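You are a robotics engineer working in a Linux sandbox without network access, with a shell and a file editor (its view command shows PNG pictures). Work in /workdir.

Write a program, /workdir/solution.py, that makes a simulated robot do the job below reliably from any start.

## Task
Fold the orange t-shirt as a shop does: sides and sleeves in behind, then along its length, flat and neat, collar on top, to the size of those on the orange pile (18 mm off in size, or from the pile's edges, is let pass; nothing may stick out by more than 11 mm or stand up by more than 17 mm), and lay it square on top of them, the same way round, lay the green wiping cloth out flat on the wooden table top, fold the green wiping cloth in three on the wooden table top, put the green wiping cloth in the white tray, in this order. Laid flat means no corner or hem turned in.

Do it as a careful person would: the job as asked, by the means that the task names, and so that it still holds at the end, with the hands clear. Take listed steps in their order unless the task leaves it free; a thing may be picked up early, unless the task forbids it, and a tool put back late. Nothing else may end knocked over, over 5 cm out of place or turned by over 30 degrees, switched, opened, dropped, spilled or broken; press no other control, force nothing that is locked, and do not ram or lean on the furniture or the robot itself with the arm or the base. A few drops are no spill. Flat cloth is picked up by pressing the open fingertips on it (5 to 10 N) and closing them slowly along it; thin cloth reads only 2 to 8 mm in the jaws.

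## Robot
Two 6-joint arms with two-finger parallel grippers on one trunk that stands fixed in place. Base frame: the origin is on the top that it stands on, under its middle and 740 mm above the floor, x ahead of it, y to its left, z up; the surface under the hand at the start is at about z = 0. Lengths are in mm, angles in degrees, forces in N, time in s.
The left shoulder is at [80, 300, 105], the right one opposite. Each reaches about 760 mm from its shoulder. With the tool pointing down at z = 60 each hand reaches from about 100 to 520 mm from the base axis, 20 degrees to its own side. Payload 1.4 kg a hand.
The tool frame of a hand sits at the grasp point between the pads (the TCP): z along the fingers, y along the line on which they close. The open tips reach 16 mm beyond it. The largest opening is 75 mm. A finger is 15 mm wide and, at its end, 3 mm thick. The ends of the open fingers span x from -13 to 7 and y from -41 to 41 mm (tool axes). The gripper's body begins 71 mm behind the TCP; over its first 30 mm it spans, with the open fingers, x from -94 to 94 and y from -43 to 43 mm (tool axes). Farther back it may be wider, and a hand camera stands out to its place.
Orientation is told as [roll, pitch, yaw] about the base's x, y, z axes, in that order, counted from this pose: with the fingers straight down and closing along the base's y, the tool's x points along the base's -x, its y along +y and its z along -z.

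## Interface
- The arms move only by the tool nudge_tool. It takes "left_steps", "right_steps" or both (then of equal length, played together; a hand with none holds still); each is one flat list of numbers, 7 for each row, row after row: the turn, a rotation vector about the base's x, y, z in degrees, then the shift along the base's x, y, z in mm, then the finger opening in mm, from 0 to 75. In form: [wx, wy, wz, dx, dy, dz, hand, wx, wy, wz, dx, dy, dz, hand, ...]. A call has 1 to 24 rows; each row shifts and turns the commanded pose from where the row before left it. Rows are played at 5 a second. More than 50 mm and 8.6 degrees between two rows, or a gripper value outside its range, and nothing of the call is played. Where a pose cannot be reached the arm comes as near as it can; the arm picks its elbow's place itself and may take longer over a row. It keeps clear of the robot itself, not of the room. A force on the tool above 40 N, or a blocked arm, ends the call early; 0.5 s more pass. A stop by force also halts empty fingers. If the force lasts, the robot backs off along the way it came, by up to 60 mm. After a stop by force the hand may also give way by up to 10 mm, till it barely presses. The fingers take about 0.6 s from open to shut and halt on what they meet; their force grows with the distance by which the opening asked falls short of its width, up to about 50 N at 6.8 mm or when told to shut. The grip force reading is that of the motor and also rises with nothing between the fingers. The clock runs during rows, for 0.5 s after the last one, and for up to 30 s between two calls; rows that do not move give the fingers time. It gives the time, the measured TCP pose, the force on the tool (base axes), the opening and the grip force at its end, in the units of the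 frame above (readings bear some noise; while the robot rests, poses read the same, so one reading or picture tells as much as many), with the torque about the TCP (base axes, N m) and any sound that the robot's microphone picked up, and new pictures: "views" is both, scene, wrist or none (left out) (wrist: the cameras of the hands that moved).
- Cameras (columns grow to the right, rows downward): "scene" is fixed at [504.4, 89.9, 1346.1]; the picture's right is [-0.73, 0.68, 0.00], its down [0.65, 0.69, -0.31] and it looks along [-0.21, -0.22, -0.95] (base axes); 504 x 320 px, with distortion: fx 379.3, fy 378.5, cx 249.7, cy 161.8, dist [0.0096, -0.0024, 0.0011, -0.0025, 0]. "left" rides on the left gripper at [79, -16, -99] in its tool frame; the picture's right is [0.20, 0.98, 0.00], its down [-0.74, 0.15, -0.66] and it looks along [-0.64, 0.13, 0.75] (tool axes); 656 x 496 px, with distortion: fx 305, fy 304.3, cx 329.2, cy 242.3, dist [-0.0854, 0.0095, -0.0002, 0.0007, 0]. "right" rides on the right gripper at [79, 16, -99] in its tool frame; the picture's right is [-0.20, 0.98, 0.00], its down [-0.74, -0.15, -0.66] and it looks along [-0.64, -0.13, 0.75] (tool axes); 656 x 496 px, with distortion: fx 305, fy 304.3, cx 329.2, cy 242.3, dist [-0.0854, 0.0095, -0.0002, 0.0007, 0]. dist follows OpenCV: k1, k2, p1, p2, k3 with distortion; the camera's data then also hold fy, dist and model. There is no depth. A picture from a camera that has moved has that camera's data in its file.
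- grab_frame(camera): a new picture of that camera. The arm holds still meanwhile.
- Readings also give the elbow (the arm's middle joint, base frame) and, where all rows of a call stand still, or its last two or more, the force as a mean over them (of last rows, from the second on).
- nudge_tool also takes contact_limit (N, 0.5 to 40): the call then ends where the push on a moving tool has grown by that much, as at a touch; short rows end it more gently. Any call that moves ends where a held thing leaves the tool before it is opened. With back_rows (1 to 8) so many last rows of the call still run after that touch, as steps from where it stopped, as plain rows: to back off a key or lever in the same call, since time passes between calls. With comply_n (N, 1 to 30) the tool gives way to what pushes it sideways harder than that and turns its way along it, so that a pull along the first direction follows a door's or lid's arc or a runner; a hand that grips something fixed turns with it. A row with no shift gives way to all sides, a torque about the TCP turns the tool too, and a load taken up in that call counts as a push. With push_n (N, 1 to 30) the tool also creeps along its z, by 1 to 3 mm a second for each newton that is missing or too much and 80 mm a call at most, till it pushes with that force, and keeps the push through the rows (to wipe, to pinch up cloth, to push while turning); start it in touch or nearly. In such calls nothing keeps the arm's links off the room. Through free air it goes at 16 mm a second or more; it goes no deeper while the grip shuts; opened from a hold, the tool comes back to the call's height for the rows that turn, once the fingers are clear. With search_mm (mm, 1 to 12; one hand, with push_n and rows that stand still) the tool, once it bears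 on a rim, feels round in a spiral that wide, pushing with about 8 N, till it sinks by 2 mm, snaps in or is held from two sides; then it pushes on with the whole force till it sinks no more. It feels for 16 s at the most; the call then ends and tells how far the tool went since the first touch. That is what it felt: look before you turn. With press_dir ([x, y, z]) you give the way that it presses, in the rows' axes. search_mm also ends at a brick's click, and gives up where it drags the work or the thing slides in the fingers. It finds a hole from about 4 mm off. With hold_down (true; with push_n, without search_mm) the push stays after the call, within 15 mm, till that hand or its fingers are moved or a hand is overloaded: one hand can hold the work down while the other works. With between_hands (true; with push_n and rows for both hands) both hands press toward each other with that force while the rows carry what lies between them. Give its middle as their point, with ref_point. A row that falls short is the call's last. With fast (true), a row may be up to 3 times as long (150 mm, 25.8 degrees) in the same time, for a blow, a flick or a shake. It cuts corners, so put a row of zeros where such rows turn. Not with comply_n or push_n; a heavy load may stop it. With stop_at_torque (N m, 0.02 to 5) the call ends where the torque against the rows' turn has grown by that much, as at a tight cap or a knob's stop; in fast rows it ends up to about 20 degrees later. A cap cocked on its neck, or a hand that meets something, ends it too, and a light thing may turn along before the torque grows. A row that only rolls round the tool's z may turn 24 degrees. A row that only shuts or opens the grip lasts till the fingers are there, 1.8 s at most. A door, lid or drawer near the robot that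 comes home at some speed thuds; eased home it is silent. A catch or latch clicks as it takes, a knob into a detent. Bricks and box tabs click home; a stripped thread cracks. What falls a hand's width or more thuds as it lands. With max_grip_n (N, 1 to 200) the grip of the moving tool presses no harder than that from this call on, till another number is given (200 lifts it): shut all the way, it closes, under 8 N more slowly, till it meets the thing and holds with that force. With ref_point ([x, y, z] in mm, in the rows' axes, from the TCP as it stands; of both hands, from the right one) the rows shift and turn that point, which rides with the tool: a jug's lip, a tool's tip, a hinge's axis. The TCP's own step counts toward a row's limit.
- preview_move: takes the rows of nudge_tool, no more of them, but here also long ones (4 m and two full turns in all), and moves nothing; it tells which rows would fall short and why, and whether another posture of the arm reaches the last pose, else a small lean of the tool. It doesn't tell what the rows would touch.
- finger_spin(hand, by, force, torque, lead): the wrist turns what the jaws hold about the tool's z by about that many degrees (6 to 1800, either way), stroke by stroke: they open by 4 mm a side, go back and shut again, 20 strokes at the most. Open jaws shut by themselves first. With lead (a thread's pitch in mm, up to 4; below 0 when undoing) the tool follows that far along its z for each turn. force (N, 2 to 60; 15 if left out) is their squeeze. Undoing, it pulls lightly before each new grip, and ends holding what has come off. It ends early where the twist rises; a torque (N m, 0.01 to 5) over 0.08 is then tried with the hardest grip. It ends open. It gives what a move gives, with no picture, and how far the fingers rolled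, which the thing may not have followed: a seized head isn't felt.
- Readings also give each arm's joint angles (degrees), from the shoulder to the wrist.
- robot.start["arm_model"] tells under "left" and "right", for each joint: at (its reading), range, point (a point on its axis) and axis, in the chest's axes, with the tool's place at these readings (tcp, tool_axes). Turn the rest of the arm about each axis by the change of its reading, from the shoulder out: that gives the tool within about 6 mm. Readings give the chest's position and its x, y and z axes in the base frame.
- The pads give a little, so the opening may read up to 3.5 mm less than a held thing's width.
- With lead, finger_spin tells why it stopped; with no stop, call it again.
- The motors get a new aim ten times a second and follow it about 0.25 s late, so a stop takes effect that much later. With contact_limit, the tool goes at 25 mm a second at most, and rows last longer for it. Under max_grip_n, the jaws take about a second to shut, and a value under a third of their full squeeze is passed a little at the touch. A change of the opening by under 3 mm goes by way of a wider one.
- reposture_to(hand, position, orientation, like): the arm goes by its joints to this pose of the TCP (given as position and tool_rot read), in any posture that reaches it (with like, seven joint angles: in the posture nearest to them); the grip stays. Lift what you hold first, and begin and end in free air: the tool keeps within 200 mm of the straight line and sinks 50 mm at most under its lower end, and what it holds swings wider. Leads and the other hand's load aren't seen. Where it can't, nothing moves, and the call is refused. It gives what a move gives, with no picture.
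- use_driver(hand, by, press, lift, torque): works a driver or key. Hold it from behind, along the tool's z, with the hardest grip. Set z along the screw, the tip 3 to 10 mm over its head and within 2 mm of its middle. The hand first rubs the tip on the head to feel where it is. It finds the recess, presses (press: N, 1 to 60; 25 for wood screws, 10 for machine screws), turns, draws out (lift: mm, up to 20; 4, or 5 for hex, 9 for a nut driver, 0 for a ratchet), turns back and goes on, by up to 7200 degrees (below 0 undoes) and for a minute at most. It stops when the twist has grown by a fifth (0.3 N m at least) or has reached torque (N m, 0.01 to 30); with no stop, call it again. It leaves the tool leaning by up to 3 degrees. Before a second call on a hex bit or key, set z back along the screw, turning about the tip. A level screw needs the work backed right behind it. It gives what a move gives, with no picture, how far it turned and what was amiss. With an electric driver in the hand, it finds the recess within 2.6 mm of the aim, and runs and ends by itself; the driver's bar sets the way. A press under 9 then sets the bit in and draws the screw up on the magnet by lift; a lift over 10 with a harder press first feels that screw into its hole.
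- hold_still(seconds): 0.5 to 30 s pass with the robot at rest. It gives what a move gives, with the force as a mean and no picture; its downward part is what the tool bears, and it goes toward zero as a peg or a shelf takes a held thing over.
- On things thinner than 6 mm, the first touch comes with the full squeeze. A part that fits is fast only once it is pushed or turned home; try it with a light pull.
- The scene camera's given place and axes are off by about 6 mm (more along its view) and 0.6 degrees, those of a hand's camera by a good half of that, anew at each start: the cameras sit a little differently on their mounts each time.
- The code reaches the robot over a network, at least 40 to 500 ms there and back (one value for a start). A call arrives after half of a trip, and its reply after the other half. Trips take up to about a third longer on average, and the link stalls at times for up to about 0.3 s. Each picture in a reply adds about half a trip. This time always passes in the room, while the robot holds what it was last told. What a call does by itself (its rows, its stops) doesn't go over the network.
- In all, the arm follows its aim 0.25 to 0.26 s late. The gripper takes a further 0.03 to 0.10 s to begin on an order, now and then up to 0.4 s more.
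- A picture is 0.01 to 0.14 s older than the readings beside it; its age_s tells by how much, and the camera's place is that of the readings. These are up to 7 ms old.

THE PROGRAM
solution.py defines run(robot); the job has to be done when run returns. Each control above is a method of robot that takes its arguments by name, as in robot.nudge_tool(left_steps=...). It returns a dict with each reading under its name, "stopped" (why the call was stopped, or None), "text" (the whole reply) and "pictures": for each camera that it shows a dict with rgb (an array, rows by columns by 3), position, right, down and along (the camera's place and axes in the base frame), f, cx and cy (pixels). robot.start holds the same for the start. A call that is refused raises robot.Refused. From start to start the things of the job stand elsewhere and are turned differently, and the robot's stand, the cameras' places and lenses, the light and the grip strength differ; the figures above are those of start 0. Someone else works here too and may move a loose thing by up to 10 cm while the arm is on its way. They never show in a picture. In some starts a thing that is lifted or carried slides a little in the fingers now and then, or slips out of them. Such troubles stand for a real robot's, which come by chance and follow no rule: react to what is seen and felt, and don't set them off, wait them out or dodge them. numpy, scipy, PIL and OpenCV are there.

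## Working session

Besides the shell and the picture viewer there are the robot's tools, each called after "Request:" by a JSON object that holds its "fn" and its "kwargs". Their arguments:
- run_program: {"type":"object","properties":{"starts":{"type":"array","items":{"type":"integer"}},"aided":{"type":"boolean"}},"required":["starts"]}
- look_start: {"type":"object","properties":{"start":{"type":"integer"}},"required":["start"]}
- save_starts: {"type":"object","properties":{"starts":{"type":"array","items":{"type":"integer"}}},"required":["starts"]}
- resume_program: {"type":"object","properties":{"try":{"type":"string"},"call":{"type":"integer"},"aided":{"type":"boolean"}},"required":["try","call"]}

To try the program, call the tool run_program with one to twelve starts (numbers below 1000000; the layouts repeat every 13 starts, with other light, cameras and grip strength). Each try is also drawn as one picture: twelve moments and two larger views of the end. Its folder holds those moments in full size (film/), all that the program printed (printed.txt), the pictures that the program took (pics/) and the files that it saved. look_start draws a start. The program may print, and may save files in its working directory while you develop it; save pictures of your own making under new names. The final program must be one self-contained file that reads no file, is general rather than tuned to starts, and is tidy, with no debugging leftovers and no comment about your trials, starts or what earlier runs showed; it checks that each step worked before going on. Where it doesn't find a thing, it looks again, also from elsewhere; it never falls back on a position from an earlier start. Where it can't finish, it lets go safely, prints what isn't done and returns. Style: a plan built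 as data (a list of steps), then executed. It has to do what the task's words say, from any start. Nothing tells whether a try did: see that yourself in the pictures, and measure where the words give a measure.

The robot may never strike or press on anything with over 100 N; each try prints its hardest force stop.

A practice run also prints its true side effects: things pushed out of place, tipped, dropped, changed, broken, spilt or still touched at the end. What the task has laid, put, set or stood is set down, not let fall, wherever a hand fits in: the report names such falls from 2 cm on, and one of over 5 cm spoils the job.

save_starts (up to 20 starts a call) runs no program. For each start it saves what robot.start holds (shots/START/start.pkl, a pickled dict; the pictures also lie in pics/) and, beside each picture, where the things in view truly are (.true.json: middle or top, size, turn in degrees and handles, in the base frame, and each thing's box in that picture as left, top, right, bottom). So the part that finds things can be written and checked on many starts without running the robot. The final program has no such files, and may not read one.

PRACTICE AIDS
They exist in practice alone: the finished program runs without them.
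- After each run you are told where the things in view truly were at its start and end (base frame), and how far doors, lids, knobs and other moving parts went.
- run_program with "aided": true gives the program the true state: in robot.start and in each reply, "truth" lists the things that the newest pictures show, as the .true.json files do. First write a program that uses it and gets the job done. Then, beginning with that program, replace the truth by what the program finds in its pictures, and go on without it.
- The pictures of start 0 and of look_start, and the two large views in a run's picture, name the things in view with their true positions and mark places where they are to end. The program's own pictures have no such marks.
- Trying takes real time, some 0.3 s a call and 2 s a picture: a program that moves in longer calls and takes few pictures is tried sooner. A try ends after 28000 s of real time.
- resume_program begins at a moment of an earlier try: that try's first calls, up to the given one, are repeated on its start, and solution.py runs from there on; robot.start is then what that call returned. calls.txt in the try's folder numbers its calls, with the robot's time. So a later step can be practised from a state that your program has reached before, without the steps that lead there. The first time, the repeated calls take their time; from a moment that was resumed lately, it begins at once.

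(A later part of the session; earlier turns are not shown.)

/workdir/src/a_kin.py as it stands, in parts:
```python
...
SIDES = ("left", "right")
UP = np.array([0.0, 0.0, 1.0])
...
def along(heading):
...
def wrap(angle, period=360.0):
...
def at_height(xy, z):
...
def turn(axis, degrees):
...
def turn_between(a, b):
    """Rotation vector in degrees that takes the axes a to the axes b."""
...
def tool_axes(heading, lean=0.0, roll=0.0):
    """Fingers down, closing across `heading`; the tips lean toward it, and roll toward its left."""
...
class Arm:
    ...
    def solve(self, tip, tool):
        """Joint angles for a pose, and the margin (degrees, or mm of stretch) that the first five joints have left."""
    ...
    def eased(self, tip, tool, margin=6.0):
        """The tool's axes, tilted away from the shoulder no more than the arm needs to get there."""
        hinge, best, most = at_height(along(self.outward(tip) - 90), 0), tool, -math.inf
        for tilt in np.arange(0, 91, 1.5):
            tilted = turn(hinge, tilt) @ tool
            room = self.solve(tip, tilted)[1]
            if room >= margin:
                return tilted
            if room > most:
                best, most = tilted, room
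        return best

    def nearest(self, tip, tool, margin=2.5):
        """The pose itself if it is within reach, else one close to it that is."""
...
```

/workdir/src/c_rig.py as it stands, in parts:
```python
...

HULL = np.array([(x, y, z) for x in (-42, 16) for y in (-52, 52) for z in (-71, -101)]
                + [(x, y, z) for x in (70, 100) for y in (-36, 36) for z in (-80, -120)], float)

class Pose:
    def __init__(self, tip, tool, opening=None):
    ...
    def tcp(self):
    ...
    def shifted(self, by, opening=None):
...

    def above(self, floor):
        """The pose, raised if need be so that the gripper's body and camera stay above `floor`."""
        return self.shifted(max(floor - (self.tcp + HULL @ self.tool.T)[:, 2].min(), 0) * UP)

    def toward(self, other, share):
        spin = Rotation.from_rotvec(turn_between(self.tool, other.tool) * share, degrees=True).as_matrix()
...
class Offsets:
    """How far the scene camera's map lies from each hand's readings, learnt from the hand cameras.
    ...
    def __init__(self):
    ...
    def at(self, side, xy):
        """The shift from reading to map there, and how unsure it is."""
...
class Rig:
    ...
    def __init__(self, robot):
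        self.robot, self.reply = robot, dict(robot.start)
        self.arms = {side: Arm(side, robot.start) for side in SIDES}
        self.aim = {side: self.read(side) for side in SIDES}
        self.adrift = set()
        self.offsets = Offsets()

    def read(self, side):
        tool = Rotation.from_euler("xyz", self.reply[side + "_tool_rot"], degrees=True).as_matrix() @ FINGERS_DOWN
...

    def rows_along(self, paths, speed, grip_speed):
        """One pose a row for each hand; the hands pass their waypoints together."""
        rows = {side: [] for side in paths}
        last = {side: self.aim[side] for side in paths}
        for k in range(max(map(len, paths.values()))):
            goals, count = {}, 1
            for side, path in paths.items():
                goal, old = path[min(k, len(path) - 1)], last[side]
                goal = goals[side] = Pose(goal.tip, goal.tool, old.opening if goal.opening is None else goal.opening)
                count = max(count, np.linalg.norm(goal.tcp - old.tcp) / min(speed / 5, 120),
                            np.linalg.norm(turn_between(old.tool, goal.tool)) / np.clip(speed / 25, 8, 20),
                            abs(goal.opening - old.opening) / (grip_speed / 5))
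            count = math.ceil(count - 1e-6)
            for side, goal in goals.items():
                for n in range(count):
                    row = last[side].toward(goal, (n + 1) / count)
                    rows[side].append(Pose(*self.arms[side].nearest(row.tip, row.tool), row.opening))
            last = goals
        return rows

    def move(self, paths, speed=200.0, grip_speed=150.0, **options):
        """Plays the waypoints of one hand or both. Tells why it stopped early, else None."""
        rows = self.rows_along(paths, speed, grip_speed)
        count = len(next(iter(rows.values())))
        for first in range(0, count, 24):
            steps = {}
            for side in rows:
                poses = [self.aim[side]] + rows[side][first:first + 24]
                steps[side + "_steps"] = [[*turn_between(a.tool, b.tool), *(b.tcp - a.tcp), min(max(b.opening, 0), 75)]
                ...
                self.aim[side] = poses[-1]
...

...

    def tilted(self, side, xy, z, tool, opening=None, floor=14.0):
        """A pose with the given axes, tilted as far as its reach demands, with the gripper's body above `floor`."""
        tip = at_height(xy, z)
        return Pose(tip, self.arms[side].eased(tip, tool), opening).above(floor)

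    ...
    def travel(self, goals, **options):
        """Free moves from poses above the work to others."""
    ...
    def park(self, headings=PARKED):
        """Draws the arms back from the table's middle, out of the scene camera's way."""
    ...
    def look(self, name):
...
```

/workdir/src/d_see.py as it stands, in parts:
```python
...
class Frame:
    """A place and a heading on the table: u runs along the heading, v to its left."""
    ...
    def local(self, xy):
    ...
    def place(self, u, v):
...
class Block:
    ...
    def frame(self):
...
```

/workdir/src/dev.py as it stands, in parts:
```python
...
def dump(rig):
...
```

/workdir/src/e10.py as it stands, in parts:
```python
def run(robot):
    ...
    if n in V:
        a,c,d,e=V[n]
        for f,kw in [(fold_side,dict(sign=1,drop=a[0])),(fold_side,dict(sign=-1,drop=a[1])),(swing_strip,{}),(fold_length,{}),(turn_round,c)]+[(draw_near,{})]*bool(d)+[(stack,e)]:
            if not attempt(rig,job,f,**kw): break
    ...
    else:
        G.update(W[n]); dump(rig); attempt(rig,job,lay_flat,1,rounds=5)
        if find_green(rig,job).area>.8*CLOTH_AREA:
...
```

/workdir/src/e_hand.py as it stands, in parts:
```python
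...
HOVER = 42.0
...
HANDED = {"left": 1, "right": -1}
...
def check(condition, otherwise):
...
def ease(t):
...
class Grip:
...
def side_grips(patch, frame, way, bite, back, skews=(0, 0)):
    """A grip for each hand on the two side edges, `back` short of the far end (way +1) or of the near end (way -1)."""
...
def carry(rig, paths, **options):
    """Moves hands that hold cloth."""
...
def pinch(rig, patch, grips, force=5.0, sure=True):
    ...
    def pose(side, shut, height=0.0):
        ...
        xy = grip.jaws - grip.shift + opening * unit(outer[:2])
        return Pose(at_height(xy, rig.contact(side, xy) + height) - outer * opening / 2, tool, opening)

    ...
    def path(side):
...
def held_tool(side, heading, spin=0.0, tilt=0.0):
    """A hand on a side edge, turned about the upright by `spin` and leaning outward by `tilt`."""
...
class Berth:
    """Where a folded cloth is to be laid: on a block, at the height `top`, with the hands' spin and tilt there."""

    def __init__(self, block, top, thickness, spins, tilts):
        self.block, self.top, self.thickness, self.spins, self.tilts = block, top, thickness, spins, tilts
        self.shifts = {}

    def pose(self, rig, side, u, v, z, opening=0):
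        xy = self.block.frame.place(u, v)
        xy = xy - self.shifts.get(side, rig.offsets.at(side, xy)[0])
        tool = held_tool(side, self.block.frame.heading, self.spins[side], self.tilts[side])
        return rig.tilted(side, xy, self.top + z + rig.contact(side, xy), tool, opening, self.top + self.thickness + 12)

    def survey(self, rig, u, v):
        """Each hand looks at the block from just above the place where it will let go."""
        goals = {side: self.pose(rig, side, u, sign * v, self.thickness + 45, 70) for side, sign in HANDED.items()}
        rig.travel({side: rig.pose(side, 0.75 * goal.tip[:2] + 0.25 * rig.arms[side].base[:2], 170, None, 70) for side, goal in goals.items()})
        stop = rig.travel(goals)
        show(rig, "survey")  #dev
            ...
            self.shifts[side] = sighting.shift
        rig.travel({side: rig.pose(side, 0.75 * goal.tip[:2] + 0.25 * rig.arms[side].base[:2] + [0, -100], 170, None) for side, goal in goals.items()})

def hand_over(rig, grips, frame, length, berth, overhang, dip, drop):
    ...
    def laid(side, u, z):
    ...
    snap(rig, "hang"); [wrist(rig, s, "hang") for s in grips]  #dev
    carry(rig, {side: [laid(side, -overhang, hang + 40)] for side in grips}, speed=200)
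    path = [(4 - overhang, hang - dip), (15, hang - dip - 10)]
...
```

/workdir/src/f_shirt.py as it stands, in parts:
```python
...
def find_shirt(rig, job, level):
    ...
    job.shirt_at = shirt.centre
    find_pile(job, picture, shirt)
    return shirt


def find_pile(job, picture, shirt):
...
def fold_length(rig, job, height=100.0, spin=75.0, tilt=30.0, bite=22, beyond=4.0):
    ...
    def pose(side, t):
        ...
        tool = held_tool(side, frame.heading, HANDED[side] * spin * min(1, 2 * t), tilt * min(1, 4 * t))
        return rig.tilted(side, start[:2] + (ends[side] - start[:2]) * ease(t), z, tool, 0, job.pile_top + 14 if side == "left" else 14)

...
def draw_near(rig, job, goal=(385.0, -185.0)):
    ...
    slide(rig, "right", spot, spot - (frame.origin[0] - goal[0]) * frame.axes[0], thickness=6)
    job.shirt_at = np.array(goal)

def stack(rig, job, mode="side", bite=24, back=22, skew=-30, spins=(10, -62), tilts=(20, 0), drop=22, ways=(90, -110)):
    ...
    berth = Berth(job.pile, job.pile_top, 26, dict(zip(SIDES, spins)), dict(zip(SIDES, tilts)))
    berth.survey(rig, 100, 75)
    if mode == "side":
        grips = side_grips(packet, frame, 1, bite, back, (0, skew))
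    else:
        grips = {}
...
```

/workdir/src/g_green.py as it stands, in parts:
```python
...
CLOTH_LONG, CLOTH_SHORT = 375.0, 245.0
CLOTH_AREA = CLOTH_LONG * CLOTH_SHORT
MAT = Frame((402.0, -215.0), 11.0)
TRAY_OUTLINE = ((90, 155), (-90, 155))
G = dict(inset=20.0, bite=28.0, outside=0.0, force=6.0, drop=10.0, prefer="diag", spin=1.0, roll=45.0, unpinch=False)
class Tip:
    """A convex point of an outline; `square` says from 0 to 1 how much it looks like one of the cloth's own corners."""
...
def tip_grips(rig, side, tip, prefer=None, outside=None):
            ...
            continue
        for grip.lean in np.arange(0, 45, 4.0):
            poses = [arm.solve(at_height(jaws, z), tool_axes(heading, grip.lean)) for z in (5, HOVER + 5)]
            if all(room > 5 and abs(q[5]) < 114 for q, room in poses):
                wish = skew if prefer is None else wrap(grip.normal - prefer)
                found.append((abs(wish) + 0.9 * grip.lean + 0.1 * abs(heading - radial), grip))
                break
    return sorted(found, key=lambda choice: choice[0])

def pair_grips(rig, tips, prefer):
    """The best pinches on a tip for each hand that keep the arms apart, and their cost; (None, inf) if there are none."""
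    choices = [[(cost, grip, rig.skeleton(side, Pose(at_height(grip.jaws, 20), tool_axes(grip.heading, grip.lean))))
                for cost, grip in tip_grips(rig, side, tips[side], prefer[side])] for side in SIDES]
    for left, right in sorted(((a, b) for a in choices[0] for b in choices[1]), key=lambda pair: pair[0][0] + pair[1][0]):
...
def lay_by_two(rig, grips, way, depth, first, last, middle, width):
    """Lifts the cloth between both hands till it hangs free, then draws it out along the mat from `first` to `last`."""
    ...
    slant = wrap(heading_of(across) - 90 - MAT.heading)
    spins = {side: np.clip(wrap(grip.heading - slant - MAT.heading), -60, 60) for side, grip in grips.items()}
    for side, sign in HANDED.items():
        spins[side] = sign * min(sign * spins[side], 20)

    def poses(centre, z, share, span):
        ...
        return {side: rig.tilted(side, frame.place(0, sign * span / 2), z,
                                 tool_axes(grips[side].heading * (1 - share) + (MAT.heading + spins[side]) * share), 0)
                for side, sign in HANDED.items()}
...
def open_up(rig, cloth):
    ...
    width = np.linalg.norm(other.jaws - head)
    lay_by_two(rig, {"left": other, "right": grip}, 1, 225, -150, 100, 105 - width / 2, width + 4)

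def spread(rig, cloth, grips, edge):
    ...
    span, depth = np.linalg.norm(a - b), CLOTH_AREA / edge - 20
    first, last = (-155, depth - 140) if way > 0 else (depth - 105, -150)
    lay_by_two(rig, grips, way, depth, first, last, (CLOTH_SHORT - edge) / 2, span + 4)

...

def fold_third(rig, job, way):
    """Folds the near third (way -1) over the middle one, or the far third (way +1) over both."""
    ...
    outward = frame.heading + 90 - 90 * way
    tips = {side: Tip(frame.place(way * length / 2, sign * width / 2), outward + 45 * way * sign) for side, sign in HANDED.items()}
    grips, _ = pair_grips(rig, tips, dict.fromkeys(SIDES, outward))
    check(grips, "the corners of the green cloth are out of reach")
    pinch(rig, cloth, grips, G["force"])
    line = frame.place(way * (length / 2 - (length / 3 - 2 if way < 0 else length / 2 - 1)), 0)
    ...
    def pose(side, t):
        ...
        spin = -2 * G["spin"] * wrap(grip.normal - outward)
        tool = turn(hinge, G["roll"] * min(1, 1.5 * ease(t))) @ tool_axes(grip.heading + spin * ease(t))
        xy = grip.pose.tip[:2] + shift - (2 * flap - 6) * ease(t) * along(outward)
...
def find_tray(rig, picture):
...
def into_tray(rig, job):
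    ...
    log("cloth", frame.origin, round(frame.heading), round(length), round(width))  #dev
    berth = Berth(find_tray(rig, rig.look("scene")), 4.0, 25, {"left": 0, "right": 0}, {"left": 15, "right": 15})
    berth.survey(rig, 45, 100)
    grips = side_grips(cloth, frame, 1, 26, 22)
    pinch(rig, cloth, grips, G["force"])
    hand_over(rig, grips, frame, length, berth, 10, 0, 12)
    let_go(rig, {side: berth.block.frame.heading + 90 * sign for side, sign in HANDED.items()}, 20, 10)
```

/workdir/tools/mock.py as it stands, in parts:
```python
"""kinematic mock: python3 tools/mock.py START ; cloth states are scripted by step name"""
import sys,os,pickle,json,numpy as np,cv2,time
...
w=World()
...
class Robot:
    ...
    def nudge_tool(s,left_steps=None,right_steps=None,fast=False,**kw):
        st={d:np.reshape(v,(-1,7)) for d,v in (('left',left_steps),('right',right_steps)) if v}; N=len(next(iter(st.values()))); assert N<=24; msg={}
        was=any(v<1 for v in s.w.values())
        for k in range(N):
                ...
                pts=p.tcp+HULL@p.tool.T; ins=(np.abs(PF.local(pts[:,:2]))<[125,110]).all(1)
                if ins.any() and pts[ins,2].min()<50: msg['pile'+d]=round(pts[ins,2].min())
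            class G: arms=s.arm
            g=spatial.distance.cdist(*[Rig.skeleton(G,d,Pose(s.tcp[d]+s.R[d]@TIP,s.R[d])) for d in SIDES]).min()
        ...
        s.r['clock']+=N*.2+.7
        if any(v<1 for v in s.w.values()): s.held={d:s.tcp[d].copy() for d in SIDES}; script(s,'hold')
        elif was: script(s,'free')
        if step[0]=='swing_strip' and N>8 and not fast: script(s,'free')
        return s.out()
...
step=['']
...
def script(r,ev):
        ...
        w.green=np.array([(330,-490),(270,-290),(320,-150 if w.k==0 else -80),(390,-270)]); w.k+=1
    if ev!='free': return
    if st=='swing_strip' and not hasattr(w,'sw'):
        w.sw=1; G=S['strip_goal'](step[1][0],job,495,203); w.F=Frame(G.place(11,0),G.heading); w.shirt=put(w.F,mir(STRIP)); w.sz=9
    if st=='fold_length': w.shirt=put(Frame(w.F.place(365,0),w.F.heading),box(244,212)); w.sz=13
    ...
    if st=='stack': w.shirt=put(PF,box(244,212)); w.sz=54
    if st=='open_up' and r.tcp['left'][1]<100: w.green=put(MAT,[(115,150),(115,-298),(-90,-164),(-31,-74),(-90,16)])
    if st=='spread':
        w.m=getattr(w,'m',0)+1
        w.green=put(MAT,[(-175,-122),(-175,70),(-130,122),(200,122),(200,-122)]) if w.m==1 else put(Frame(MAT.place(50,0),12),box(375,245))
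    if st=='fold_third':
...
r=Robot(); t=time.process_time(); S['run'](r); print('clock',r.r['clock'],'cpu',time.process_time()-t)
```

View /workdir/v/a.png

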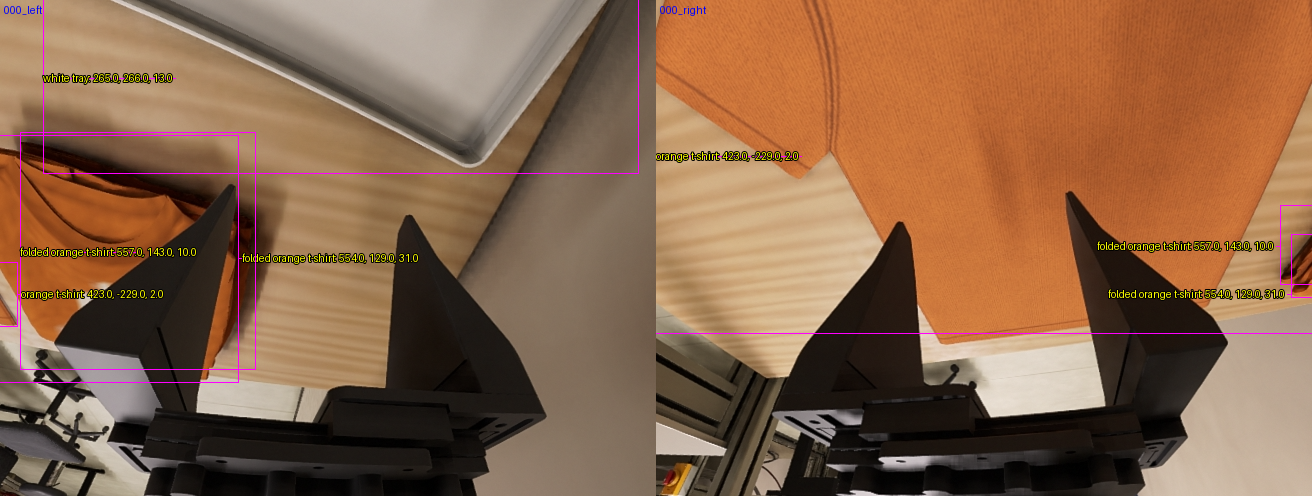

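```bash
cd /workdir; python3 - <<'EOF'
def sub(f,a,b,n=1):
    f='src/'+f; s=open(f).read(); assert s.count(a)>=1,(f,a); open(f,'w').write(s.replace(a,b) if n==0 else s.replace(a,b,n))
sub('c_rig.py','''    def above(self, floor):
        """The pose, raised if need be so that the gripper's body and camera stay above `floor`."""
        return self.shifted(max(floor - (self.tcp + HULL @ self.tool.T)[:, 2].min(), 0) * UP)

''','')
sub('c_rig.py','''HULL = np.array([(x, y, z) for x in (-42, 16) for y in (-52, 52) for z in (-71, -101)]
                + [(x, y, z) for x in (70, 100) for y in (-36, 36) for z in (-80, -120)], float)''','''HULL = np.array([(x, y, z) for x in (-42, 16) for y in (-52, 0, 52) for z in (-71, -101)]
                + [(x, y, z) for x in (60, 96) for y in (-36, 0, 36) for z in (-82, -120)], float)''')
sub('c_rig.py','''        self.offsets = Offsets()
''','''        self.offsets = Offsets()
        self.obstacles = {}
''')
sub('c_rig.py','''    def tilted(self, side, xy, z, tool, opening=None, floor=14.0):
        """A pose with the given axes, tilted as far as its reach demands, with the gripper's body above `floor`."""
        tip = at_height(xy, z)
        return Pose(tip, self.arms[side].eased(tip, tool), opening).above(floor)''','''    def headroom(self, side, pose):
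        """How far the gripper's body and camera are above the table and the obstacles, which are blocks with their heights."""
        hull = pose.tcp + HULL @ pose.tool.T
        xy, floor = hull[:, :2] + self.offsets.at(side, pose.tip)[0], np.zeros(len(hull))
        for block, top in self.obstacles.items():
            gap = (np.abs(block.frame.local(xy)) - [block.length / 2, block.width / 2]).max(axis=1)
            floor = np.maximum(floor, top - 2.5 * np.maximum(gap - 6, 0))
        return (hull[:, 2] - floor).min()

    def tilted(self, side, xy, z, tool, opening=None):
        """A pose with the given axes, tilted as far as its reach demands and raised as far as obstacles do."""
        tip = at_height(xy, z)
        pose = Pose(tip, self.arms[side].eased(tip, tool), opening)
        return pose.shifted(max(14 - self.headroom(side, pose), 0) * UP)''')
sub('f_shirt.py',''', 0, job.pile_top + 14 if side == "left" else 14)''',', 0)')
sub('f_shirt.py','''    find_pile(job, picture, shirt)
''','''    find_pile(job, picture, shirt)
    rig.obstacles[job.pile] = job.pile_top
''')
sub('f_shirt.py','''    berth.survey(rig, 100, 75)
''','''    berth.survey(rig, 100, 75)
    if mode == "one":
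        rig.park({"right": -85})
''')
sub('f_shirt.py','(0, skew))','(12, skew))')
sub('e_hand.py',', tool, opening, self.top + self.thickness + 12)',', tool, opening)')
sub('e_hand.py','''    carry(rig, {side: [laid(side, -overhang, hang + 40)]''','''    rig.obstacles[berth.block] = berth.top + berth.thickness
    carry(rig, {side: [laid(side, -overhang, hang + 40)]''')
sub('e_hand.py','''    def __init__(self, block, top, thickness, spins, tilts):
        self.block, self.top, self.thickness, self.spins, self.tilts = block, top, thickness, spins, tilts
        self.shifts = {}''','''    def __init__(self, block, top, thickness, spins, tilts, aside=0.0):
        self.block, self.top, self.thickness, self.spins, self.tilts = block, top, thickness, spins, tilts
        self.aside, self.shifts = aside, {}''')
sub('e_hand.py','xy = self.block.frame.place(u, v)','xy = self.block.frame.place(u, v + self.aside)')
sub('e_hand.py','''        rig.travel({side: rig.pose(side, 0.75 * goal.tip[:2] + 0.25 * rig.arms[side].base[:2], 170, None, 70) for side, goal in goals.items()})
        stop''','''        rig.travel({side: rig.tilted(side, goal.tip[:2] + [-20, -40], goal.tip[2] + 60, goal.tool, 70) for side, goal in goals.items()})
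        stop''')
sub('e_hand.py','''        rig.travel({side: rig.pose(side, 0.75 * goal.tip[:2] + 0.25 * rig.arms[side].base[:2] + [0, -100], 170, None) for side, goal in goals.items()})''','''        rig.travel({side: rig.pose(side, xy, 170) for side, xy in (("left", (420, 30)), ("right", (400, -220)))})''')
g='g_green.py'
sub(g,'MAT = Frame((402.0, -215.0), 11.0)','MAT = Frame((362.0, -205.0), 11.0)')
sub(g,'''        for grip.lean in np.arange(0, 45, 4.0):
            poses = [arm.solve(at_height(jaws, z), tool_axes(heading, grip.lean)) for z in (5, HOVER + 5)]
            if all(room > 5 and abs(q[5]) < 114 for q, room in poses):
                wish = skew if prefer is None else wrap(grip.normal - prefer)
                found.append((abs(wish) + 0.9 * grip.lean + 0.1 * abs(heading - radial), grip))
                break''','''        for grip.lean in np.arange(0, 40, 3.0):
            tool = tool_axes(heading, grip.lean)
            if all(room > 5 and abs(q[5]) < 114 for q, room in (arm.solve(at_height(jaws, z), tool) for z in (5, HOVER + 5))):
                wish = skew if prefer is None else wrap(grip.normal - prefer)
                if rig.headroom(side, Pose(at_height(jaws + 12 * along(grip.normal), 0), tool)) > 8:
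                    found.append((abs(wish) + 0.9 * grip.lean + 0.1 * abs(heading - radial), grip))
                break''')
sub(g,'def pair_grips(rig, tips, prefer):','def pair_grips(rig, tips, prefer, outside=None):')
sub(g,'tips[side], prefer[side])]','tips[side], prefer[side], outside)]')
sub(g,'''    spins = {side: np.clip(wrap(grip.heading - slant - MAT.heading), -60, 60) for side, grip in grips.items()}
    for side, sign in HANDED.items():
        spins[side] = sign * min(sign * spins[side], 20)
''','''    left, right = (grips[side].heading - slant - MAT.heading for side in SIDES)
    spins = {"left": np.clip(left, -100, -30) if way < 0 else np.clip(left, -10, 0),
             "right": np.clip(right, 50, 85) if grips["right"].heading > 10 else np.clip(right, -75, -60) if way < 0 else -30}
''')
sub(g,'1, 225, -150, 100, 105 - width / 2','1, 225, -130, 115, 105 - width / 2')
sub(g,'''    first, last = (-155, depth - 140) if way > 0 else (depth - 105, -150)
    lay_by_two(rig, grips, way, depth, first, last, (CLOTH_SHORT - edge) / 2, span + 4)''','''    first, last = (-145, depth - 122) if way > 0 else (depth - 105, -155)
    lay_by_two(rig, grips, way, depth, first, last, (CLOTH_SHORT - edge) / 2 - 15 * (way > 0), span + 4)''')
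sub(g,'''    tips = {side: Tip(frame.place(way * length / 2, sign * width / 2), outward + 45 * way * sign) for side, sign in HANDED.items()}
    grips, _ = pair_grips(rig, tips, dict.fromkeys(SIDES, outward))
    check(grips, "the corners of the green cloth are out of reach")
''','''    grips = end_grips(rig, frame, length, width, way)
''')
sub(g,'''def fold_third(''','''def end_grips(rig, frame, length, width, way, outside=None):
    """Grips on the two near corners (way -1) or far corners (way +1) of an oblong."""
    outward = frame.heading + 90 - 90 * way
    tips = {side: Tip(frame.place(way * length / 2, sign * width / 2), outward + 45 * way * sign) for side, sign in HANDED.items()}
    grips, _ = pair_grips(rig, tips, dict.fromkeys(SIDES, outward), outside)
    check(grips, "the corners of the green cloth are out of reach")
    return grips


def fold_third(''')
sub(g,'''{"left": 0, "right": 0}, {"left": 15, "right": 15})
    berth.survey(rig, 45, 100)
    grips = side_grips(cloth, frame, 1, 26, 22)''','''{"left": -80, "right": 80}, {"left": -22, "right": 0}, -8)
    grips = end_grips(rig, frame, length, width, 1, 22)
    berth.survey(rig, 30, 100)''')
sub(g,'''{side: berth.block.frame.heading + 90 * sign for side, sign in HANDED.items()}, 20, 10)''','''dict.fromkeys(SIDES, berth.block.frame.heading), 20, 10)''')
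sub('e10.py','''G.update(W[n]); dump(rig); attempt''','''G.update(W[n]); find_shirt(rig,job,3); dump(rig); rig.obstacles[job.pile]=68; attempt''')
s=open('tools/mock.py').read()
s=s.replace("if step[0]=='swing_strip' and N>8 and not fast","if step[0] in('swing_strip','draw_near') and N>8 and not fast").replace("w.F=Frame(G.place(11,0),G.heading)","w.F=Frame(G.place(11,0),G.heading); w.k=0")
s=s.replace("    if ev!='free': return","    if ev!='free' or (st=='swing_strip' and r.w['right']>1): return").replace("put(MAT,[(115,150),(115,-298),(-90,-164),(-31,-74),(-90,16)])","put(MAT,[(130,150),(130,-298),(-75,-164),(-16,-74),(-75,16)])").replace("Frame(MAT.place(50,0),12)","Frame(MAT.place(65,-15),12)")
s=s.replace("pts[ins,2].min()<50","pts[ins,2].min()<(72 if w.shirt is None else 45)").replace("            class G:","            if pts[:,1].max()>440: msg['wall']=round(pts[:,1].max())\n            class G:")
open('tools/mock.py','w').write(s)
EOF
tools/build.sh a_kin.py b_cam.py c_rig.py d_see.py e_hand.py f_shirt.py g_green.py dev.py e10.py; for n in 2 3 5 7 10; do echo == $n; python3 tools/mock.py $n; sed -n '/>> stack/,$p' /tmp/mock/log.txt | grep  "!!\|SETB\|>> st\|>> dr"  | cut -c1-200;  tail -3 /tmp/mock/log.txt | cut -c1-200| head -2|tail -1; done; for n in 0 9; do echo == $n; python3 tools/mock.py $n; grep -v "^reg\|press\|shut\|held\|above\|^green\|free\|STEP" /tmp/mock/log.txt | sed -e 's/err\[[^]]*\] rot\[[^]]*\] F\[[^]]*\]//g' | cut -c1-200; done
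```

```text
built
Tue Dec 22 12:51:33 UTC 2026
== 2
clock 124.09999999999997 cpu 5.557278382
>> stack
105 carry    t=117.0 |l [663.4 299.7  71.1] err[ 0. -0.  0.] rot[-0.  0. -0.] F[-0.2 -0.6  0. ] w2.5 |r [670.2 137.9  80.6] err[0. 0. 0.] rot[-0.  0.  0.] F[-0.5  0.2 -0.6] w2.5 
== 3
clock 121.4 cpu 5.574065293
>> stack
   !! {'pileleft': 34}
   !! {'pileleft': 29}
104 carry    t=115.3 |l [620.3 181.   70.5] err[0. 0. 0.] rot[ 0. -0.  0.] F[-0.4  0.2  0.4] w2.5 |r [621.6   4.1  71.8] err[0. 0. 0.] rot[ 0. -0. -0.] F[ 0.4 -1.   0.1] w2.5 
== 5
clock 112.19999999999999 cpu 5.984275436000001
>> stack
SETBACK the cloth is not where it was seen
>> stack
SETBACK the pile is not in sight
>> stack
== 7
clock 113.89999999999998 cpu 5.81381728
>> stack
SETBACK the cloth is not where it was seen
>> stack
SETBACK the pile is not in sight
>> stack
== 10
clock 111.69999999999996 cpu 5.374385539
>> stack
SETBACK the cloth is not where it was seen
>> stack
SETBACK the pile is not in sight
>> stack
== 0
clock 169.39999999999998 cpu 6.664476962
>> dump
>> open_up
edge right [ 129.6 -606.5] [ 126.6 -605.9] head -92 lean 0.0 normal 178
 22 carry    t=29.3 |r [ 330. -480.   16.]  w2.5 
tail [ 320. -154.] 326
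edge right [ 322.2 -173.9] [ 322.5 -171.5] head 3 lean 0.0 normal 93
 36 carry    t=45.5 |r [ 330. -480.   16.]  w2.5 
tail [322. -84.] 396
edge left [ 322.3 -104. ] [ 320.6 -103.5] head -5 lean 15.0 normal 85
 46 carry    t=54.5 |l [ 214.2 -125.7  260. ]  w2.5 |r [ 281.4 -471.6  260. ]  w2.5 
 50 carry    t=57.4 |l [454.7 -78.9  17. ]  w2.5 |r [ 521.9 -424.9   17. ]  w2.5 
pair [ 322.2 -378. ] [ 540.  -469.1] 245.0 3.12 inf
pair [458.  -37.1] [ 286.5 -204. ] 245.0 3.11 51.0404475940729
>> spread
edge left [452.5 -56.4] [454.7 -54. ] head -42 lean 18.0 normal 48
edge right [ 306.5 -203.9] [ 305.5 -203.9] head 89 lean 0.0 normal -181
 67 carry    t=73.6 |l [591.7 -74.8 390. ]  w2.5 |r [ 624. -241.  390.]  w2.5 
   !! {'gap': 117}
 71 carry    t=78.3 |l [ 194.1 -152.1   15.7]  w2.5 |r [ 226.4 -318.2   15.7]  w2.5 
   !! {'gap': 118}
flat? [ 373.7 -202.8] 11 379 244 0.997 [ 3.6 35.1  2.8  4.8]
pair [531.8 -50.3] [ 579.1 -285.8] 245.0 3.51 55.154370944171966
>> spread
edge left [521.2 -67.3] [523.3 -65.8] head -24 lean 33.0 normal 66
edge right [ 562.2 -275.1] [ 564.1 -276.6] head 55 lean 9.0 normal -35
 88 carry    t=95.9 |l [ 207.2 -161.9  390. ]  w2.5 |r [ 240.7 -334.4  390. ]  w2.5 
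 92 carry    t=101.0 |l [578.2 -89.8  19. ]  w2.5 |r [ 611.7 -262.2   19. ]  w2.5 
flat? [ 429.  -207.3] 12 379 244 1.01 [2.9 3.1 3.2 2.7]
>> fold_third
cloth [ 429.  -207.3] 12 379 244
edge left [ 234.8 -138.3] [ 237.4 -136.6] head -76 lean 9.0 normal 194
edge right [ 279.9 -349.6] [ 279.8 -344. ] head -80 lean 0.0 normal 190
   !! {'gap': 123}
111 carry    t=116.2 |l [ 349.  -112.2   49.3]  w2.5 |r [ 395.5 -317.8   17.9]  w2.5 
>> fold_third
cloth [ 423.2 -193.3] 11 256 245
edge left [513.3 -64.3] [509.6 -65. ] head -24 lean 33.0 normal 66
edge right [ 556.5 -276.9] [ 554.6 -276.7] head 100 lean 0.0 normal 10
   !! {'gap': 112}
128 carry    t=133.8 |l [ 317.3 -127.6   20.2]  w2.5 |r [ 368.3 -312.8   17.6]  w2.5 
   !! {'gap': 108}
>> into_tray
cloth [ 361.6 -205. ] 13 134 245
   !! {'gap': 106}
   !! {'gap': 101}
136 survey   t=143.2 |l [314.5 344.9  77.1]  w70.0 |r [268.5 151.3  80.1]  w70.0 
block [264.9 267.2 -13.9] []
   !! {'gap': 122}
edge left [389.4 -88. ] [384.9 -89. ] head -80 lean 12.0 normal 10
edge right [ 436.6 -299. ] [ 431.9 -300.1] head -75 lean 0.0 normal 15
jaws {'left': array([ 20. , 112.5]), 'right': array([  19.8, -112.7])} hang 87
152 carry    t=158.6 |l [ 307.8 -105.5  135.7]  w2.5 |r [ 353.8 -317.9  135.7]  w2.5 
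156 carry    t=161.9 |l [215.9 385.7 133.2]  w2.5 |r [162.  166.7 136.5]  w2.5 
   !! {'gap': 99}
157 carry    t=164.4 |l [309.8 362.4  19.1]  w2.5 |r [255.9 143.4  21.9]  w2.5 
   !! {'gap': 99}
== 9
clock 171.69999999999993 cpu 6.755184327
>> dump
>> open_up
edge right [   7.6 -626.1] [   1.3 -626.1] head -92 lean 0.0 normal 178
 22 carry    t=29.5 |r [ 330. -480.   16.]  w2.5 
tail [ 320. -154.] 327
edge right [ 321.9 -173.9] [ 321.9 -170. ] head 3 lean 0.0 normal 93
 36 carry    t=45.7 |r [ 330. -480.   16.]  w2.5 
tail [320. -90.] 389
edge left [ 321.1 -110. ] [ 320.3 -102.6] head 2 lean 21.0 normal 92
 46 carry    t=54.7 |l [ 215.4 -126.6  260. ]  w2.5 |r [ 282.6 -472.6  260. ]  w2.5 
 50 carry    t=57.6 |l [455.9 -79.8  17. ]  w2.5 |r [ 523.1 -425.9   17. ]  w2.5 
pair [ 323.1 -378. ] [ 541.8 -469.1] 245.0 3.07 inf
pair [460.  -36.9] [ 286.4 -202. ] 245.0 3.03 53.97275037538593
>> spread
edge left [454.6 -56.2] [457.2 -52.1] head -35 lean 21.0 normal 55
edge right [ 306.4 -202.4] [ 304.  -203.1] head 97 lean 0.0 normal 187
 67 carry    t=74.6 |l [591.3 -75.9 390. ]  w2.5 |r [ 623.7 -242.8  390. ]  w2.5 
   !! {'gap': 118}
 71 carry    t=79.3 |l [ 193.7 -153.2   15.7]  w2.5 |r [ 226.1 -320.    15.7]  w2.5 
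   !! {'gap': 114}
flat? [ 373.9 -202.7] 11 381 245 1.001 [ 5.6 35.7  7.1  4.4]
pair [534.  -50.2] [ 577.1 -281.8] 245.0 3.36 79.46757538832173
>> spread
edge left [522.6 -66.7] [524.5 -64.2] head -8 lean 39.0 normal 82
edge right [ 560.2 -271.1] [ 563.2 -275.1] head 56 lean 9.0 normal -34
   !! {'lowleft': 1}
   !! {'lowleft': -5}
 88 carry    t=97.1 |l [ 208.6 -164.2  390. ]  w2.5 |r [ 241.6 -333.6  390. ]  w2.5 
 92 carry    t=102.0 |l [579.7 -92.   19. ]  w2.5 |r [ 612.6 -261.5   19. ]  w2.5 
   !! {'lowleft': 0}
flat? [ 429.4 -206.7] 12 383 246 1.023 [1.6 6.  2.9 5.1]
>> fold_third
cloth [ 429.4 -206.7] 12 383 246
edge left [ 233.6 -136.6] [ 237.3 -137.1] head -76 lean 9.0 normal 194
edge right [ 278.4 -349.8] [ 278.8 -344.9] head -80 lean 0.0 normal 190
   !! {'gap': 124}
111 carry    t=117.8 |l [ 349.  -112.8   36. ]  w2.5 |r [ 396.7 -319.1   17.9]  w2.5 
>> fold_third
cloth [ 423.2 -192.6] 12 260 247
edge left [513.9 -61.7] [509.  -63.8] head -9 lean 36.0 normal 81
edge right [ 559.  -275.6] [ 556.9 -276. ] head 100 lean 0.0 normal 10
   !! {'lowleft': 9}
   !! {'lowleft': 4}
129 carry    t=137.1 |l [ 311.5 -134.8   20.2]  w2.5 |r [ 365.4 -315.    17.6]  w2.5 
   !! {'gap': 120}
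>> into_tray
cloth [ 363.1 -204.7] 11 137 246
   !! {'gap': 92}
   !! {'gap': 79}
137 survey   t=146.3 |l [268.1 313.7  76.7]  w70.0 |r [272.  113.4  79.6]  w70.0 
block [239.  228.8  -0.2] []
   !! {'gap': 110}
edge left [394.6 -87.2] [384.3 -87.8] head -72 lean 12.0 normal 18
edge right [ 437.8 -300.7] [ 434.5 -299.1] head -75 lean 0.0 normal 15
jaws {'left': array([ 16.1, 110.2]), 'right': array([  23.3, -111.6])} hang 88
153 carry    t=161.5 |l [ 307.8 -108.4  137. ]  w2.5 |r [ 353.3 -317.1  137. ]  w2.5 
   !! {'gap': 99}
157 carry    t=164.6 |l [183.4 304.3 124. ]  w2.5 |r [164.9 106.3 136.9]  w2.5 
   !! {'gap': 77}
158 carry    t=167.1 |l [256.4 328.1  18.7]  w2.5 |r [262.9 106.   21.4]  w2.5 
   !! {'gap': 78}
```

```bash
cd /workdir; python3 - <<'EOF'
def sub(f,a,b,n=1):
    f='src/'+f; s=open(f).read(); assert s.count(a)>=1,(f,a); open(f,'w').write(s.replace(a,b) if n==0 else s.replace(a,b,n))
g='g_green.py'
sub(g,'{"left": -22, "right": 0}, -8','{"left": -14, "right": 24}, -8')
sub(g,'''tool_axes(grips[side].heading * (1 - share) + (MAT.heading + spins[side]) * share), 0)''','''held_tool(side, frame.heading, (grips[side].heading - slant - MAT.heading) * (1 - share)
                                           + spins[side] * share, 10 * share), 0)''')
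sub(g,'''@ tool_axes(grip.heading + spin * ease(t))''','''@ held_tool(side, frame.heading, grip.heading - frame.heading + spin * ease(t), 10 * t)''')
s=open('tools/mock.py').read()
s=s.replace("was=any(v<1 for v in s.w.values())","was=getattr(s,'pin',False)")
s=s.replace("        if any(v<1 for v in s.w.values()): s.held","        s.pin=any(v<1 for v in s.w.values()) and (was or (step[0] not in('swing_strip','draw_near') and any(s.w[d]<1 and s.tcp[d][2]<25 for d in SIDES)))\n        if s.pin: s.held")
open('tools/mock.py','w').write(s)
EOF
tools/build.sh a_kin.py b_cam.py c_rig.py d_see.py e_hand.py f_shirt.py g_green.py dev.py e10.py; for n in 1 5 7 10; do echo == $n; python3 tools/mock.py $n; cat /tmp/mock/log.txt | grep  "!!\|SETB\|>> st\|>> dr"  | cut -c1-200;  tail -3 /tmp/mock/log.txt | cut -c1-200| head -2|tail -1; done; for n in 4 6 8 9 11; do echo == $n; python3 tools/mock.py $n; grep  "!!\|SETB\|>> " /tmp/mock/log.txt | tr '\n' ' '; done
```

```text
built
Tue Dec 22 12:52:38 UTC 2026
== 1
clock 118.79999999999998 cpu 5.192178751
>> stack
100 carry    t=112.1 |l [606.  266.6  70. ] err[ 0.  0. -0.] rot[-0.  0.  0.] F[0.  0.4 0.6] w2.5 |r [634.   97.2  73.1] err[0. 0. 0.] rot[ 0.  0. -0.] F[ 0.   0.4 -0.1] w2.5 
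== 5
clock 126.49999999999996 cpu 5.518717929
>> draw_near
>> stack
104 carry    t=120.0 |l [623.7 254.8  70.3] err[ 0.  0. -0.] rot[0. 0. 0.] F[ 0.9 -0.5 -0.8] w2.5 |r [662.5  92.4  76.5] err[0. 0. 0.] rot[ 0.  0. -0.] F[0.1 0.  0.6] w2.5 
== 7
clock 129.59999999999994 cpu 5.350135326999999
   !! {'gap': 125}
>> draw_near
>> stack
   !! {'lowleft': -3}
   !! {'lowleft': -8}
   !! {'lowleft': 9}
101 carry    t=121.7 |l [661.6 192.9  71.2] err[0. 0. 0.] rot[-0. -0. -0.] F[ 0.1 -0.5  0.3] w2.5 
== 10
clock 127.69999999999993 cpu 5.5275252120000005
   !! {'gap': 125}
>> draw_near
>> stack
104 carry    t=120.6 |l [636.  322.3  70.5] err[0. 0. 0.] rot[-0.  0.  0.] F[0.2 0.8 0.5] w2.5 |r [655.8 153.9  81.7] err[0. 0. 0.] rot[ 0.  0. -0.] F[-0.4 -0.1  0.1] w2.5 
== 4
clock 172.99999999999994 cpu 6.507286798
>> dump >> open_up >> spread    !! {'gap': 125}    !! {'gap': 124} >> spread    !! {'pileleft': 67} >> fold_third    !! {'pileleft': 55, 'lowleft': 12} >> fold_third    !! {'pileleft': 51} >> into_tray == 6
clock 167.39999999999995 cpu 6.4012825509999995
>> dump >> open_up >> spread >> spread    !! {'lowleft': 1}    !! {'lowleft': -5} >> fold_third >> fold_third    !! {'pileleft': 69}    !! {'pileleft': 67} >> into_tray == 8
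clock 160.1999999999999 cpu 6.7657594539999995
>> dump >> open_up >> spread >> spread    !! {'lowleft': -9}    !! {'lowleft': -16}    !! {'lowleft': 7} >> fold_third    !! {'gap': 125}    !! {'lowleft': 12} >> fold_third    !! {'pileleft': 51}    !! {'pileleft': 47, 'lowleft': 12} >> into_tray == 9
>> dump >> open_up >> spread    !! {'gap': 114} >> spread    !! {'lowleft': 1}    !! {'lowleft': -5}    !! {'lowleft': 5} >> fold_third    !! {'gap': 124}    !! {'pileleft': 70} >> fold_third    !! {'lowleft': 9}    !! {'lowleft': 4} >> into_tray == 11
clock 171.39999999999992 cpu 6.456226201
>> dump >> open_up >> spread >> spread    !! {'lowleft': 10}    !! {'lowleft': 3} >> fold_third    !! {'pileleft': 61} >> fold_third    !! {'pileleft': 68} >> into_tray Traceback (most recent call last):
  File "/workdir/tools/mock.py", line 96, in <module>
    r=Robot(); t=time.process_time(); S['run'](r); print('clock',r.r['clock'],'cpu',time.process_time()-t)
                                      ~~~~~~~~^^^
  File "<string>", line 1502, in run
  File "<string>", line 1480, in attempt
  File "/workdir/tools/mock.py", line 72, in g
    def g(*a,**k): step[0]=f.__name__; step[1:]=[a,k]; S['log']('>>',f.__name__); return f(*a,**k)
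                                                                                         ~^^^^^^^^
  File "<string>", line 1412, in into_tray
  File "<string>", line 927, in hand_over
  File "<string>", line 773, in carry
  File "<string>", line 335, in move
  File "<string>", line 1425, in g
  File "/workdir/tools/mock.py", line 44, in nudge_tool
    r=t[k]; f=3 if fast else 1; assert np.linalg.norm(r[:3])<=8.6*f and np.linalg.norm(r[3:6])<=50*f,(d,k,r)
                                       ^^^^^^^^^^^^^^^^^^^^^^^^^^^^^^^^^^^^^^^^^^^^^^^^^^^^^^^^^^^^^
AssertionError: ('left', 2, array([ 10.8, -74.3,   4.6, -10.7,  11.6, -36.1,   0. ]))
```

```bash
cd /workdir; python3 - <<'EOF'
def sub(f,a,b,n=1):
    f='src/'+f; s=open(f).read(); assert s.count(a)>=1,(f,a); open(f,'w').write(s.replace(a,b) if n==0 else s.replace(a,b,n))
g='g_green.py'
sub(g,'''    berth = Berth(find_tray(rig, rig.look("scene")), 4.0, 25, {"left": -80, "right": 80}, {"left": -14, "right": 24}, -8)''','''    tray = find_tray(rig, rig.look("scene"))
    inward = np.clip((tray.frame.place(-60, 100)[1] - 325) / 2, 0, 20)
    berth = Berth(tray, 4.0, 25, {"left": -80, "right": 80}, {"left": -inward, "right": 10 + inward}, -8)''')
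s=open('src/c_rig.py').read()
i=s.index("    def rows_along("); j=s.index("    def move(")
s=s[:i]+'''    def rows_along(self, paths, speed, grip_speed):
        """One pose a row for each hand; the hands pass their waypoints together."""
        def between(starts, goals, shift, spin, opening):
            count = max(max(np.linalg.norm(goal.tcp - starts[side].tcp) / shift, abs(goal.opening - starts[side].opening) / opening,
                            np.linalg.norm(turn_between(starts[side].tool, goal.tool)) / spin, 1) for side, goal in goals.items())
            count = math.ceil(count - 1e-6)
            return [{side: starts[side].toward(goal, (n + 1) / count) for side, goal in goals.items()} for n in range(count)]

        last = {side: self.aim[side] for side in paths}
        rows = [last]
        for k in range(max(map(len, paths.values()))):
            goals = {side: path[min(k, len(path) - 1)] for side, path in paths.items()}
            goals = {side: Pose(goal.tip, goal.tool, last[side].opening if goal.opening is None else goal.opening)
                     for side, goal in goals.items()}
            for row in between(last, goals, min(speed / 5, 120), np.clip(speed / 25, 8, 20), grip_speed / 5):
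                reached = {side: Pose(*self.arms[side].nearest(pose.tip, pose.tool), pose.opening) for side, pose in row.items()}
                rows += between(rows[-1], reached, 145, 25, 80)
            last = goals
        return {side: [row[side] for row in rows[1:]] for side in paths}

'''+s[j:]
open('src/c_rig.py','w').write(s)
sub('e10.py',"[(draw_near,{})]*bool(d)","[(draw_near,dict(goal=(350 if n==7 else 385,0)))]*bool(d)")
sub('f_shirt.py',"job.shirt_at = np.array(goal)","job.shirt_at = np.array([goal[0], frame.origin[1]])")
EOF
tools/build.sh a_kin.py b_cam.py c_rig.py d_see.py e_hand.py f_shirt.py g_green.py dev.py e10.py; for n in 0 8 11 1; do echo == $n; python3 tools/mock.py $n; grep  "!!\|SETB\|>> " /tmp/mock/log.txt | tr '\n' ' '; tail -5 /tmp/mock/log.txt | cut -c1-200|head -3; done
```

```text
built
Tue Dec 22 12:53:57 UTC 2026
== 0
clock 168.99999999999994 cpu 6.165826712
>> dump >> open_up >> spread >> spread    !! {'pileleft': 59} >> fold_third    !! {'gap': 123} >> fold_third >> into_tray jaws {'left': array([ 20. , 112.5]), 'right': array([  19.8, -112.7])} hang 87
152 carry    t=158.2 |l [ 307.8 -105.5  135.7] err[0. 0. 0.] rot[-0.  0.  0.] F[-0.5 -0.2  0.3] w2.5 |r [ 353.8 -317.9  135.7] err[-0.  0. -0.] rot[0. 0. 0.] F[-0.4 -0.2  0. ] w2.5 
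156 carry    t=161.7 |l [216.  386.2 133.2] err[0. 0. 0.] rot[ 0. -0.  0.] F[-0.5 -0.2  0.3] w2.5 |r [160.5 167.4 136.5] err[ 0.  0. -0.] rot[0. 0. 0.] F[-0.4 -0.2  0. ] w2.5 
== 8
clock 162.9999999999999 cpu 6.315764368
>> dump >> open_up >> spread >> spread    !! {'lowleft': -9}    !! {'lowleft': -16}    !! {'lowleft': 7} >> fold_third    !! {'gap': 125}    !! {'lowleft': 12} >> fold_third    !! {'pileleft': 51}    !! {'pileleft': 47, 'lowleft': 12} >> into_tray    !! {'limitleft': (array([128.,   1., 160., 102., 125.,  81.]), -14)}    !! {'limitleft': (array([109., -42., 151., 106., 128.,  42.]), -18)}    !! {'limitleft': (array([128.,   1., 160., 102., 125.,  81.]), -14)}
156 carry    t=153.3 |l [164.5 329.7 134.9] err[0. 0. 0.] rot[-0. -0. -0.] F[0.4 0.3 0.2] w2.5 |r [163.1 105.1 137.6] err[-0. -0.  0.] rot[-0. -0.  0.] F[0.4 0.2 0.5] w2.5 
   !! {'limitleft': (array([109., -42., 151., 106., 128.,  42.]), -18)}
== 11
clock 171.39999999999992 cpu 6.419837205
>> dump >> open_up >> spread >> spread    !! {'lowleft': 10}    !! {'lowleft': 3} >> fold_third    !! {'pileleft': 61} >> fold_third    !! {'pileleft': 68} >> into_tray jaws {'left': array([ 27.6, 116.8]), 'right': array([  27.9, -117. ])} hang 94
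152 carry    t=161.0 |l [ 309.2 -100.6  142.7] err[0. 0. 0.] rot[ 0. -0. -0.] F[-0.5  0.1  0.5] w2.5 |r [ 356.5 -321.2  142.7] err[ 0. -0.  0.] rot[-0. -0. -0.] F[ 0.3 -0.9  0.4] w2.5 
156 carry    t=164.1 |l [214.2 335.2 140.2] err[-0.  0.  0.] rot[ 0.  0. -0.] F[-0.5  0.1  0.5] w2.5 |r [213.5 101.2 142.8] err[ 0. -0.  0.] rot[-0. -0.  0.] F[ 0.3 -0.9  0.4] w2.5 
== 1
clock 118.79999999999998 cpu 5.007096939
>> fold_side >> fold_side >> swing_strip >> fold_length >> turn_round >> stack jaws {'left': array([100.9,  87. ]), 'right': array([101.9, -86.5])} hang 226
 95 carry    t=105.5 |l [ 402.8 -103.5  312.4] err[0. 0. 0.] rot[-0. -0.  0.] F[0.  0.4 0.6] w2.5 |r [ 450.6 -259.8  312.4] err[0. 0. 0.] rot[ 0. -0. -0.] F[ 0.   0.4 -0.1] w2.5 
 99 carry    t=108.0 |l [348.6 221.1 310.9] err[-0.  0.  0.] rot[-0. -0.  0.] F[0.  0.4 0.6] w2.5 |r [376.5  51.7 313.1] err[ 0.  0. -0.] rot[ 0.  0. -0.] F[ 0.   0.4 -0.1] w2.5 
```

```bash
cd /workdir; python3 - <<'EOF'
def sub(f,a,b,n=1):
    f='src/'+f; s=open(f).read(); assert s.count(a)>=1,(f,a); open(f,'w').write(s.replace(a,b) if n==0 else s.replace(a,b,n))
sub('a_kin.py','''        hinge, best, most = at_height(along(self.outward(tip) - 90), 0), tool, -math.inf
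        for tilt in np.arange(0, 91, 1.5):
            tilted = turn(hinge, tilt) @ tool
''','''        course, best, most = self.outward(tip - tool @ self.hand), tool, -math.inf
        for tilt in np.arange(0, 91, 1.5):
            tilted = turn(at_height(along(course - 90), 0), tilt) @ tool
            if tilt and (tip - tilted @ self.hand - self.base)[:2] @ along(course) < 60:
                break
''')
EOF
tools/build.sh a_kin.py b_cam.py c_rig.py d_see.py e_hand.py f_shirt.py g_green.py dev.py e10.py; for n in 8 9 6 4 2 10 3; do echo == $n; python3 tools/mock.py $n; grep  "!!\|SETB\|>> " /tmp/mock/log.txt | tr '\n' ' '; tail -5 /tmp/mock/log.txt | cut -c1-200|head -3|tail -1; done
```

```text
built
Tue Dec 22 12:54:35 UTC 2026
== 8
clock 159.7999999999999 cpu 6.402188321000001
>> dump >> open_up >> spread >> spread    !! {'lowleft': -9}    !! {'lowleft': -16}    !! {'lowleft': 7} >> fold_third    !! {'gap': 125} >> fold_third    !! {'pileleft': 51}    !! {'pileleft': 47, 'lowleft': 12} >> into_tray 156 carry    t=152.7 |l [169.1 329.2 136.1] err[ 0.  0. -0.] rot[-0.  0.  0.] F[0.4 0.3 0.2] w2.5 |r [163.1 105.2 137.6] err[-0. -0.  0.] rot[-0. -0.  0.] F[0.4 0.2 0.5] w2.5 
== 9
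clock 172.49999999999991 cpu 6.7264467119999996
>> dump >> open_up >> spread    !! {'gap': 114} >> spread    !! {'lowleft': 1}    !! {'lowleft': -5}    !! {'lowleft': 5} >> fold_third    !! {'gap': 124}    !! {'pileleft': 70} >> fold_third    !! {'lowleft': 9}    !! {'lowleft': 4} >> into_tray 157 carry    t=165.2 |l [171.8 327.4 137. ] err[ 0.  0. -0.] rot[-0.  0.  0.] F[-0.2  0.1  0.3] w2.5 |r [164.7 106.2 136.8] err[ 0. -0. -0.] rot[-0. -0. -0.] F[-0.9 -0.6  0. ] w2.5 
== 6
clock 167.39999999999995 cpu 6.3110833269999995
>> dump >> open_up >> spread >> spread    !! {'lowleft': 1}    !! {'lowleft': -5} >> fold_third >> fold_third    !! {'pileleft': 68}    !! {'pileleft': 67} >> into_tray 156 carry    t=159.9 |l [175.6 374.8 135.3] err[-0.  0.  0.] rot[-0.  0.  0.] F[-0.4 -0.9  0.1] w2.5 |r [170.2 149.3 138.6] err[-0.  0.  0.] rot[0. 0. 0.] F[ 0.3  0.2 -0.5] w2.5 
== 4
clock 172.99999999999997 cpu 6.450135138
>> dump >> open_up >> spread    !! {'gap': 125}    !! {'gap': 124} >> spread    !! {'pileleft': 66} >> fold_third    !! {'pileleft': 58} >> fold_third    !! {'pileleft': 51} >> into_tray 156 carry    t=165.3 |l [168.5 325.1 133.9] err[ 0. -0. -0.] rot[-0.  0.  0.] F[-0.4 -0.1  0.3] w2.5 |r [218.5 104.9 136.9] err[0. 0. 0.] rot[ 0. -0.  0.] F[-0.9  0.4  0. ] w2.5 
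== 2
clock 119.59999999999997 cpu 5.125363707
>> fold_side >> fold_side >> swing_strip >> fold_length    !! {'gap': 124} >> turn_round >> stack  99 carry    t=108.4 |l [406.5 283.  308.2] err[0. 0. 0.] rot[ 0. -0.  0.] F[-0.2 -0.6  0. ] w2.5 |r [412.5 121.7 311.2] err[0. 0. 0.] rot[ 0.  0. -0.] F[-0.5  0.2 -0.6] w2.5 
== 10
clock 127.29999999999995 cpu 5.336800189
>> fold_side >> fold_side >> swing_strip >> fold_length    !! {'gap': 125} >> turn_round >> draw_near >> stack 103 carry    t=116.3 |l [378.6 290.5 309.5] err[0. 0. 0.] rot[-0.  0. -0.] F[0.2 0.8 0.5] w2.5 |r [397.2 121.3 312.7] err[ 0. -0. -0.] rot[-0. -0.  0.] F[-0.4 -0.1  0.1] w2.5 
== 3
clock 117.3 cpu 4.779234107
>> fold_side >> fold_side >> swing_strip >> fold_length >> turn_round >> stack    !! {'pileleft': 34}    !! {'pileleft': 31}  98 carry    t=106.1 |l [349.3 176.4 320.8] err[0. 0. 0.] rot[ 0. -0.  0.] F[-0.4  0.2  0.4] w2.5 |r [349.9  -0.4 322.1] err[ 0. -0.  0.] rot[ 0.  0. -0.] F[ 0.4 -1.   0.1] w2.5 
```

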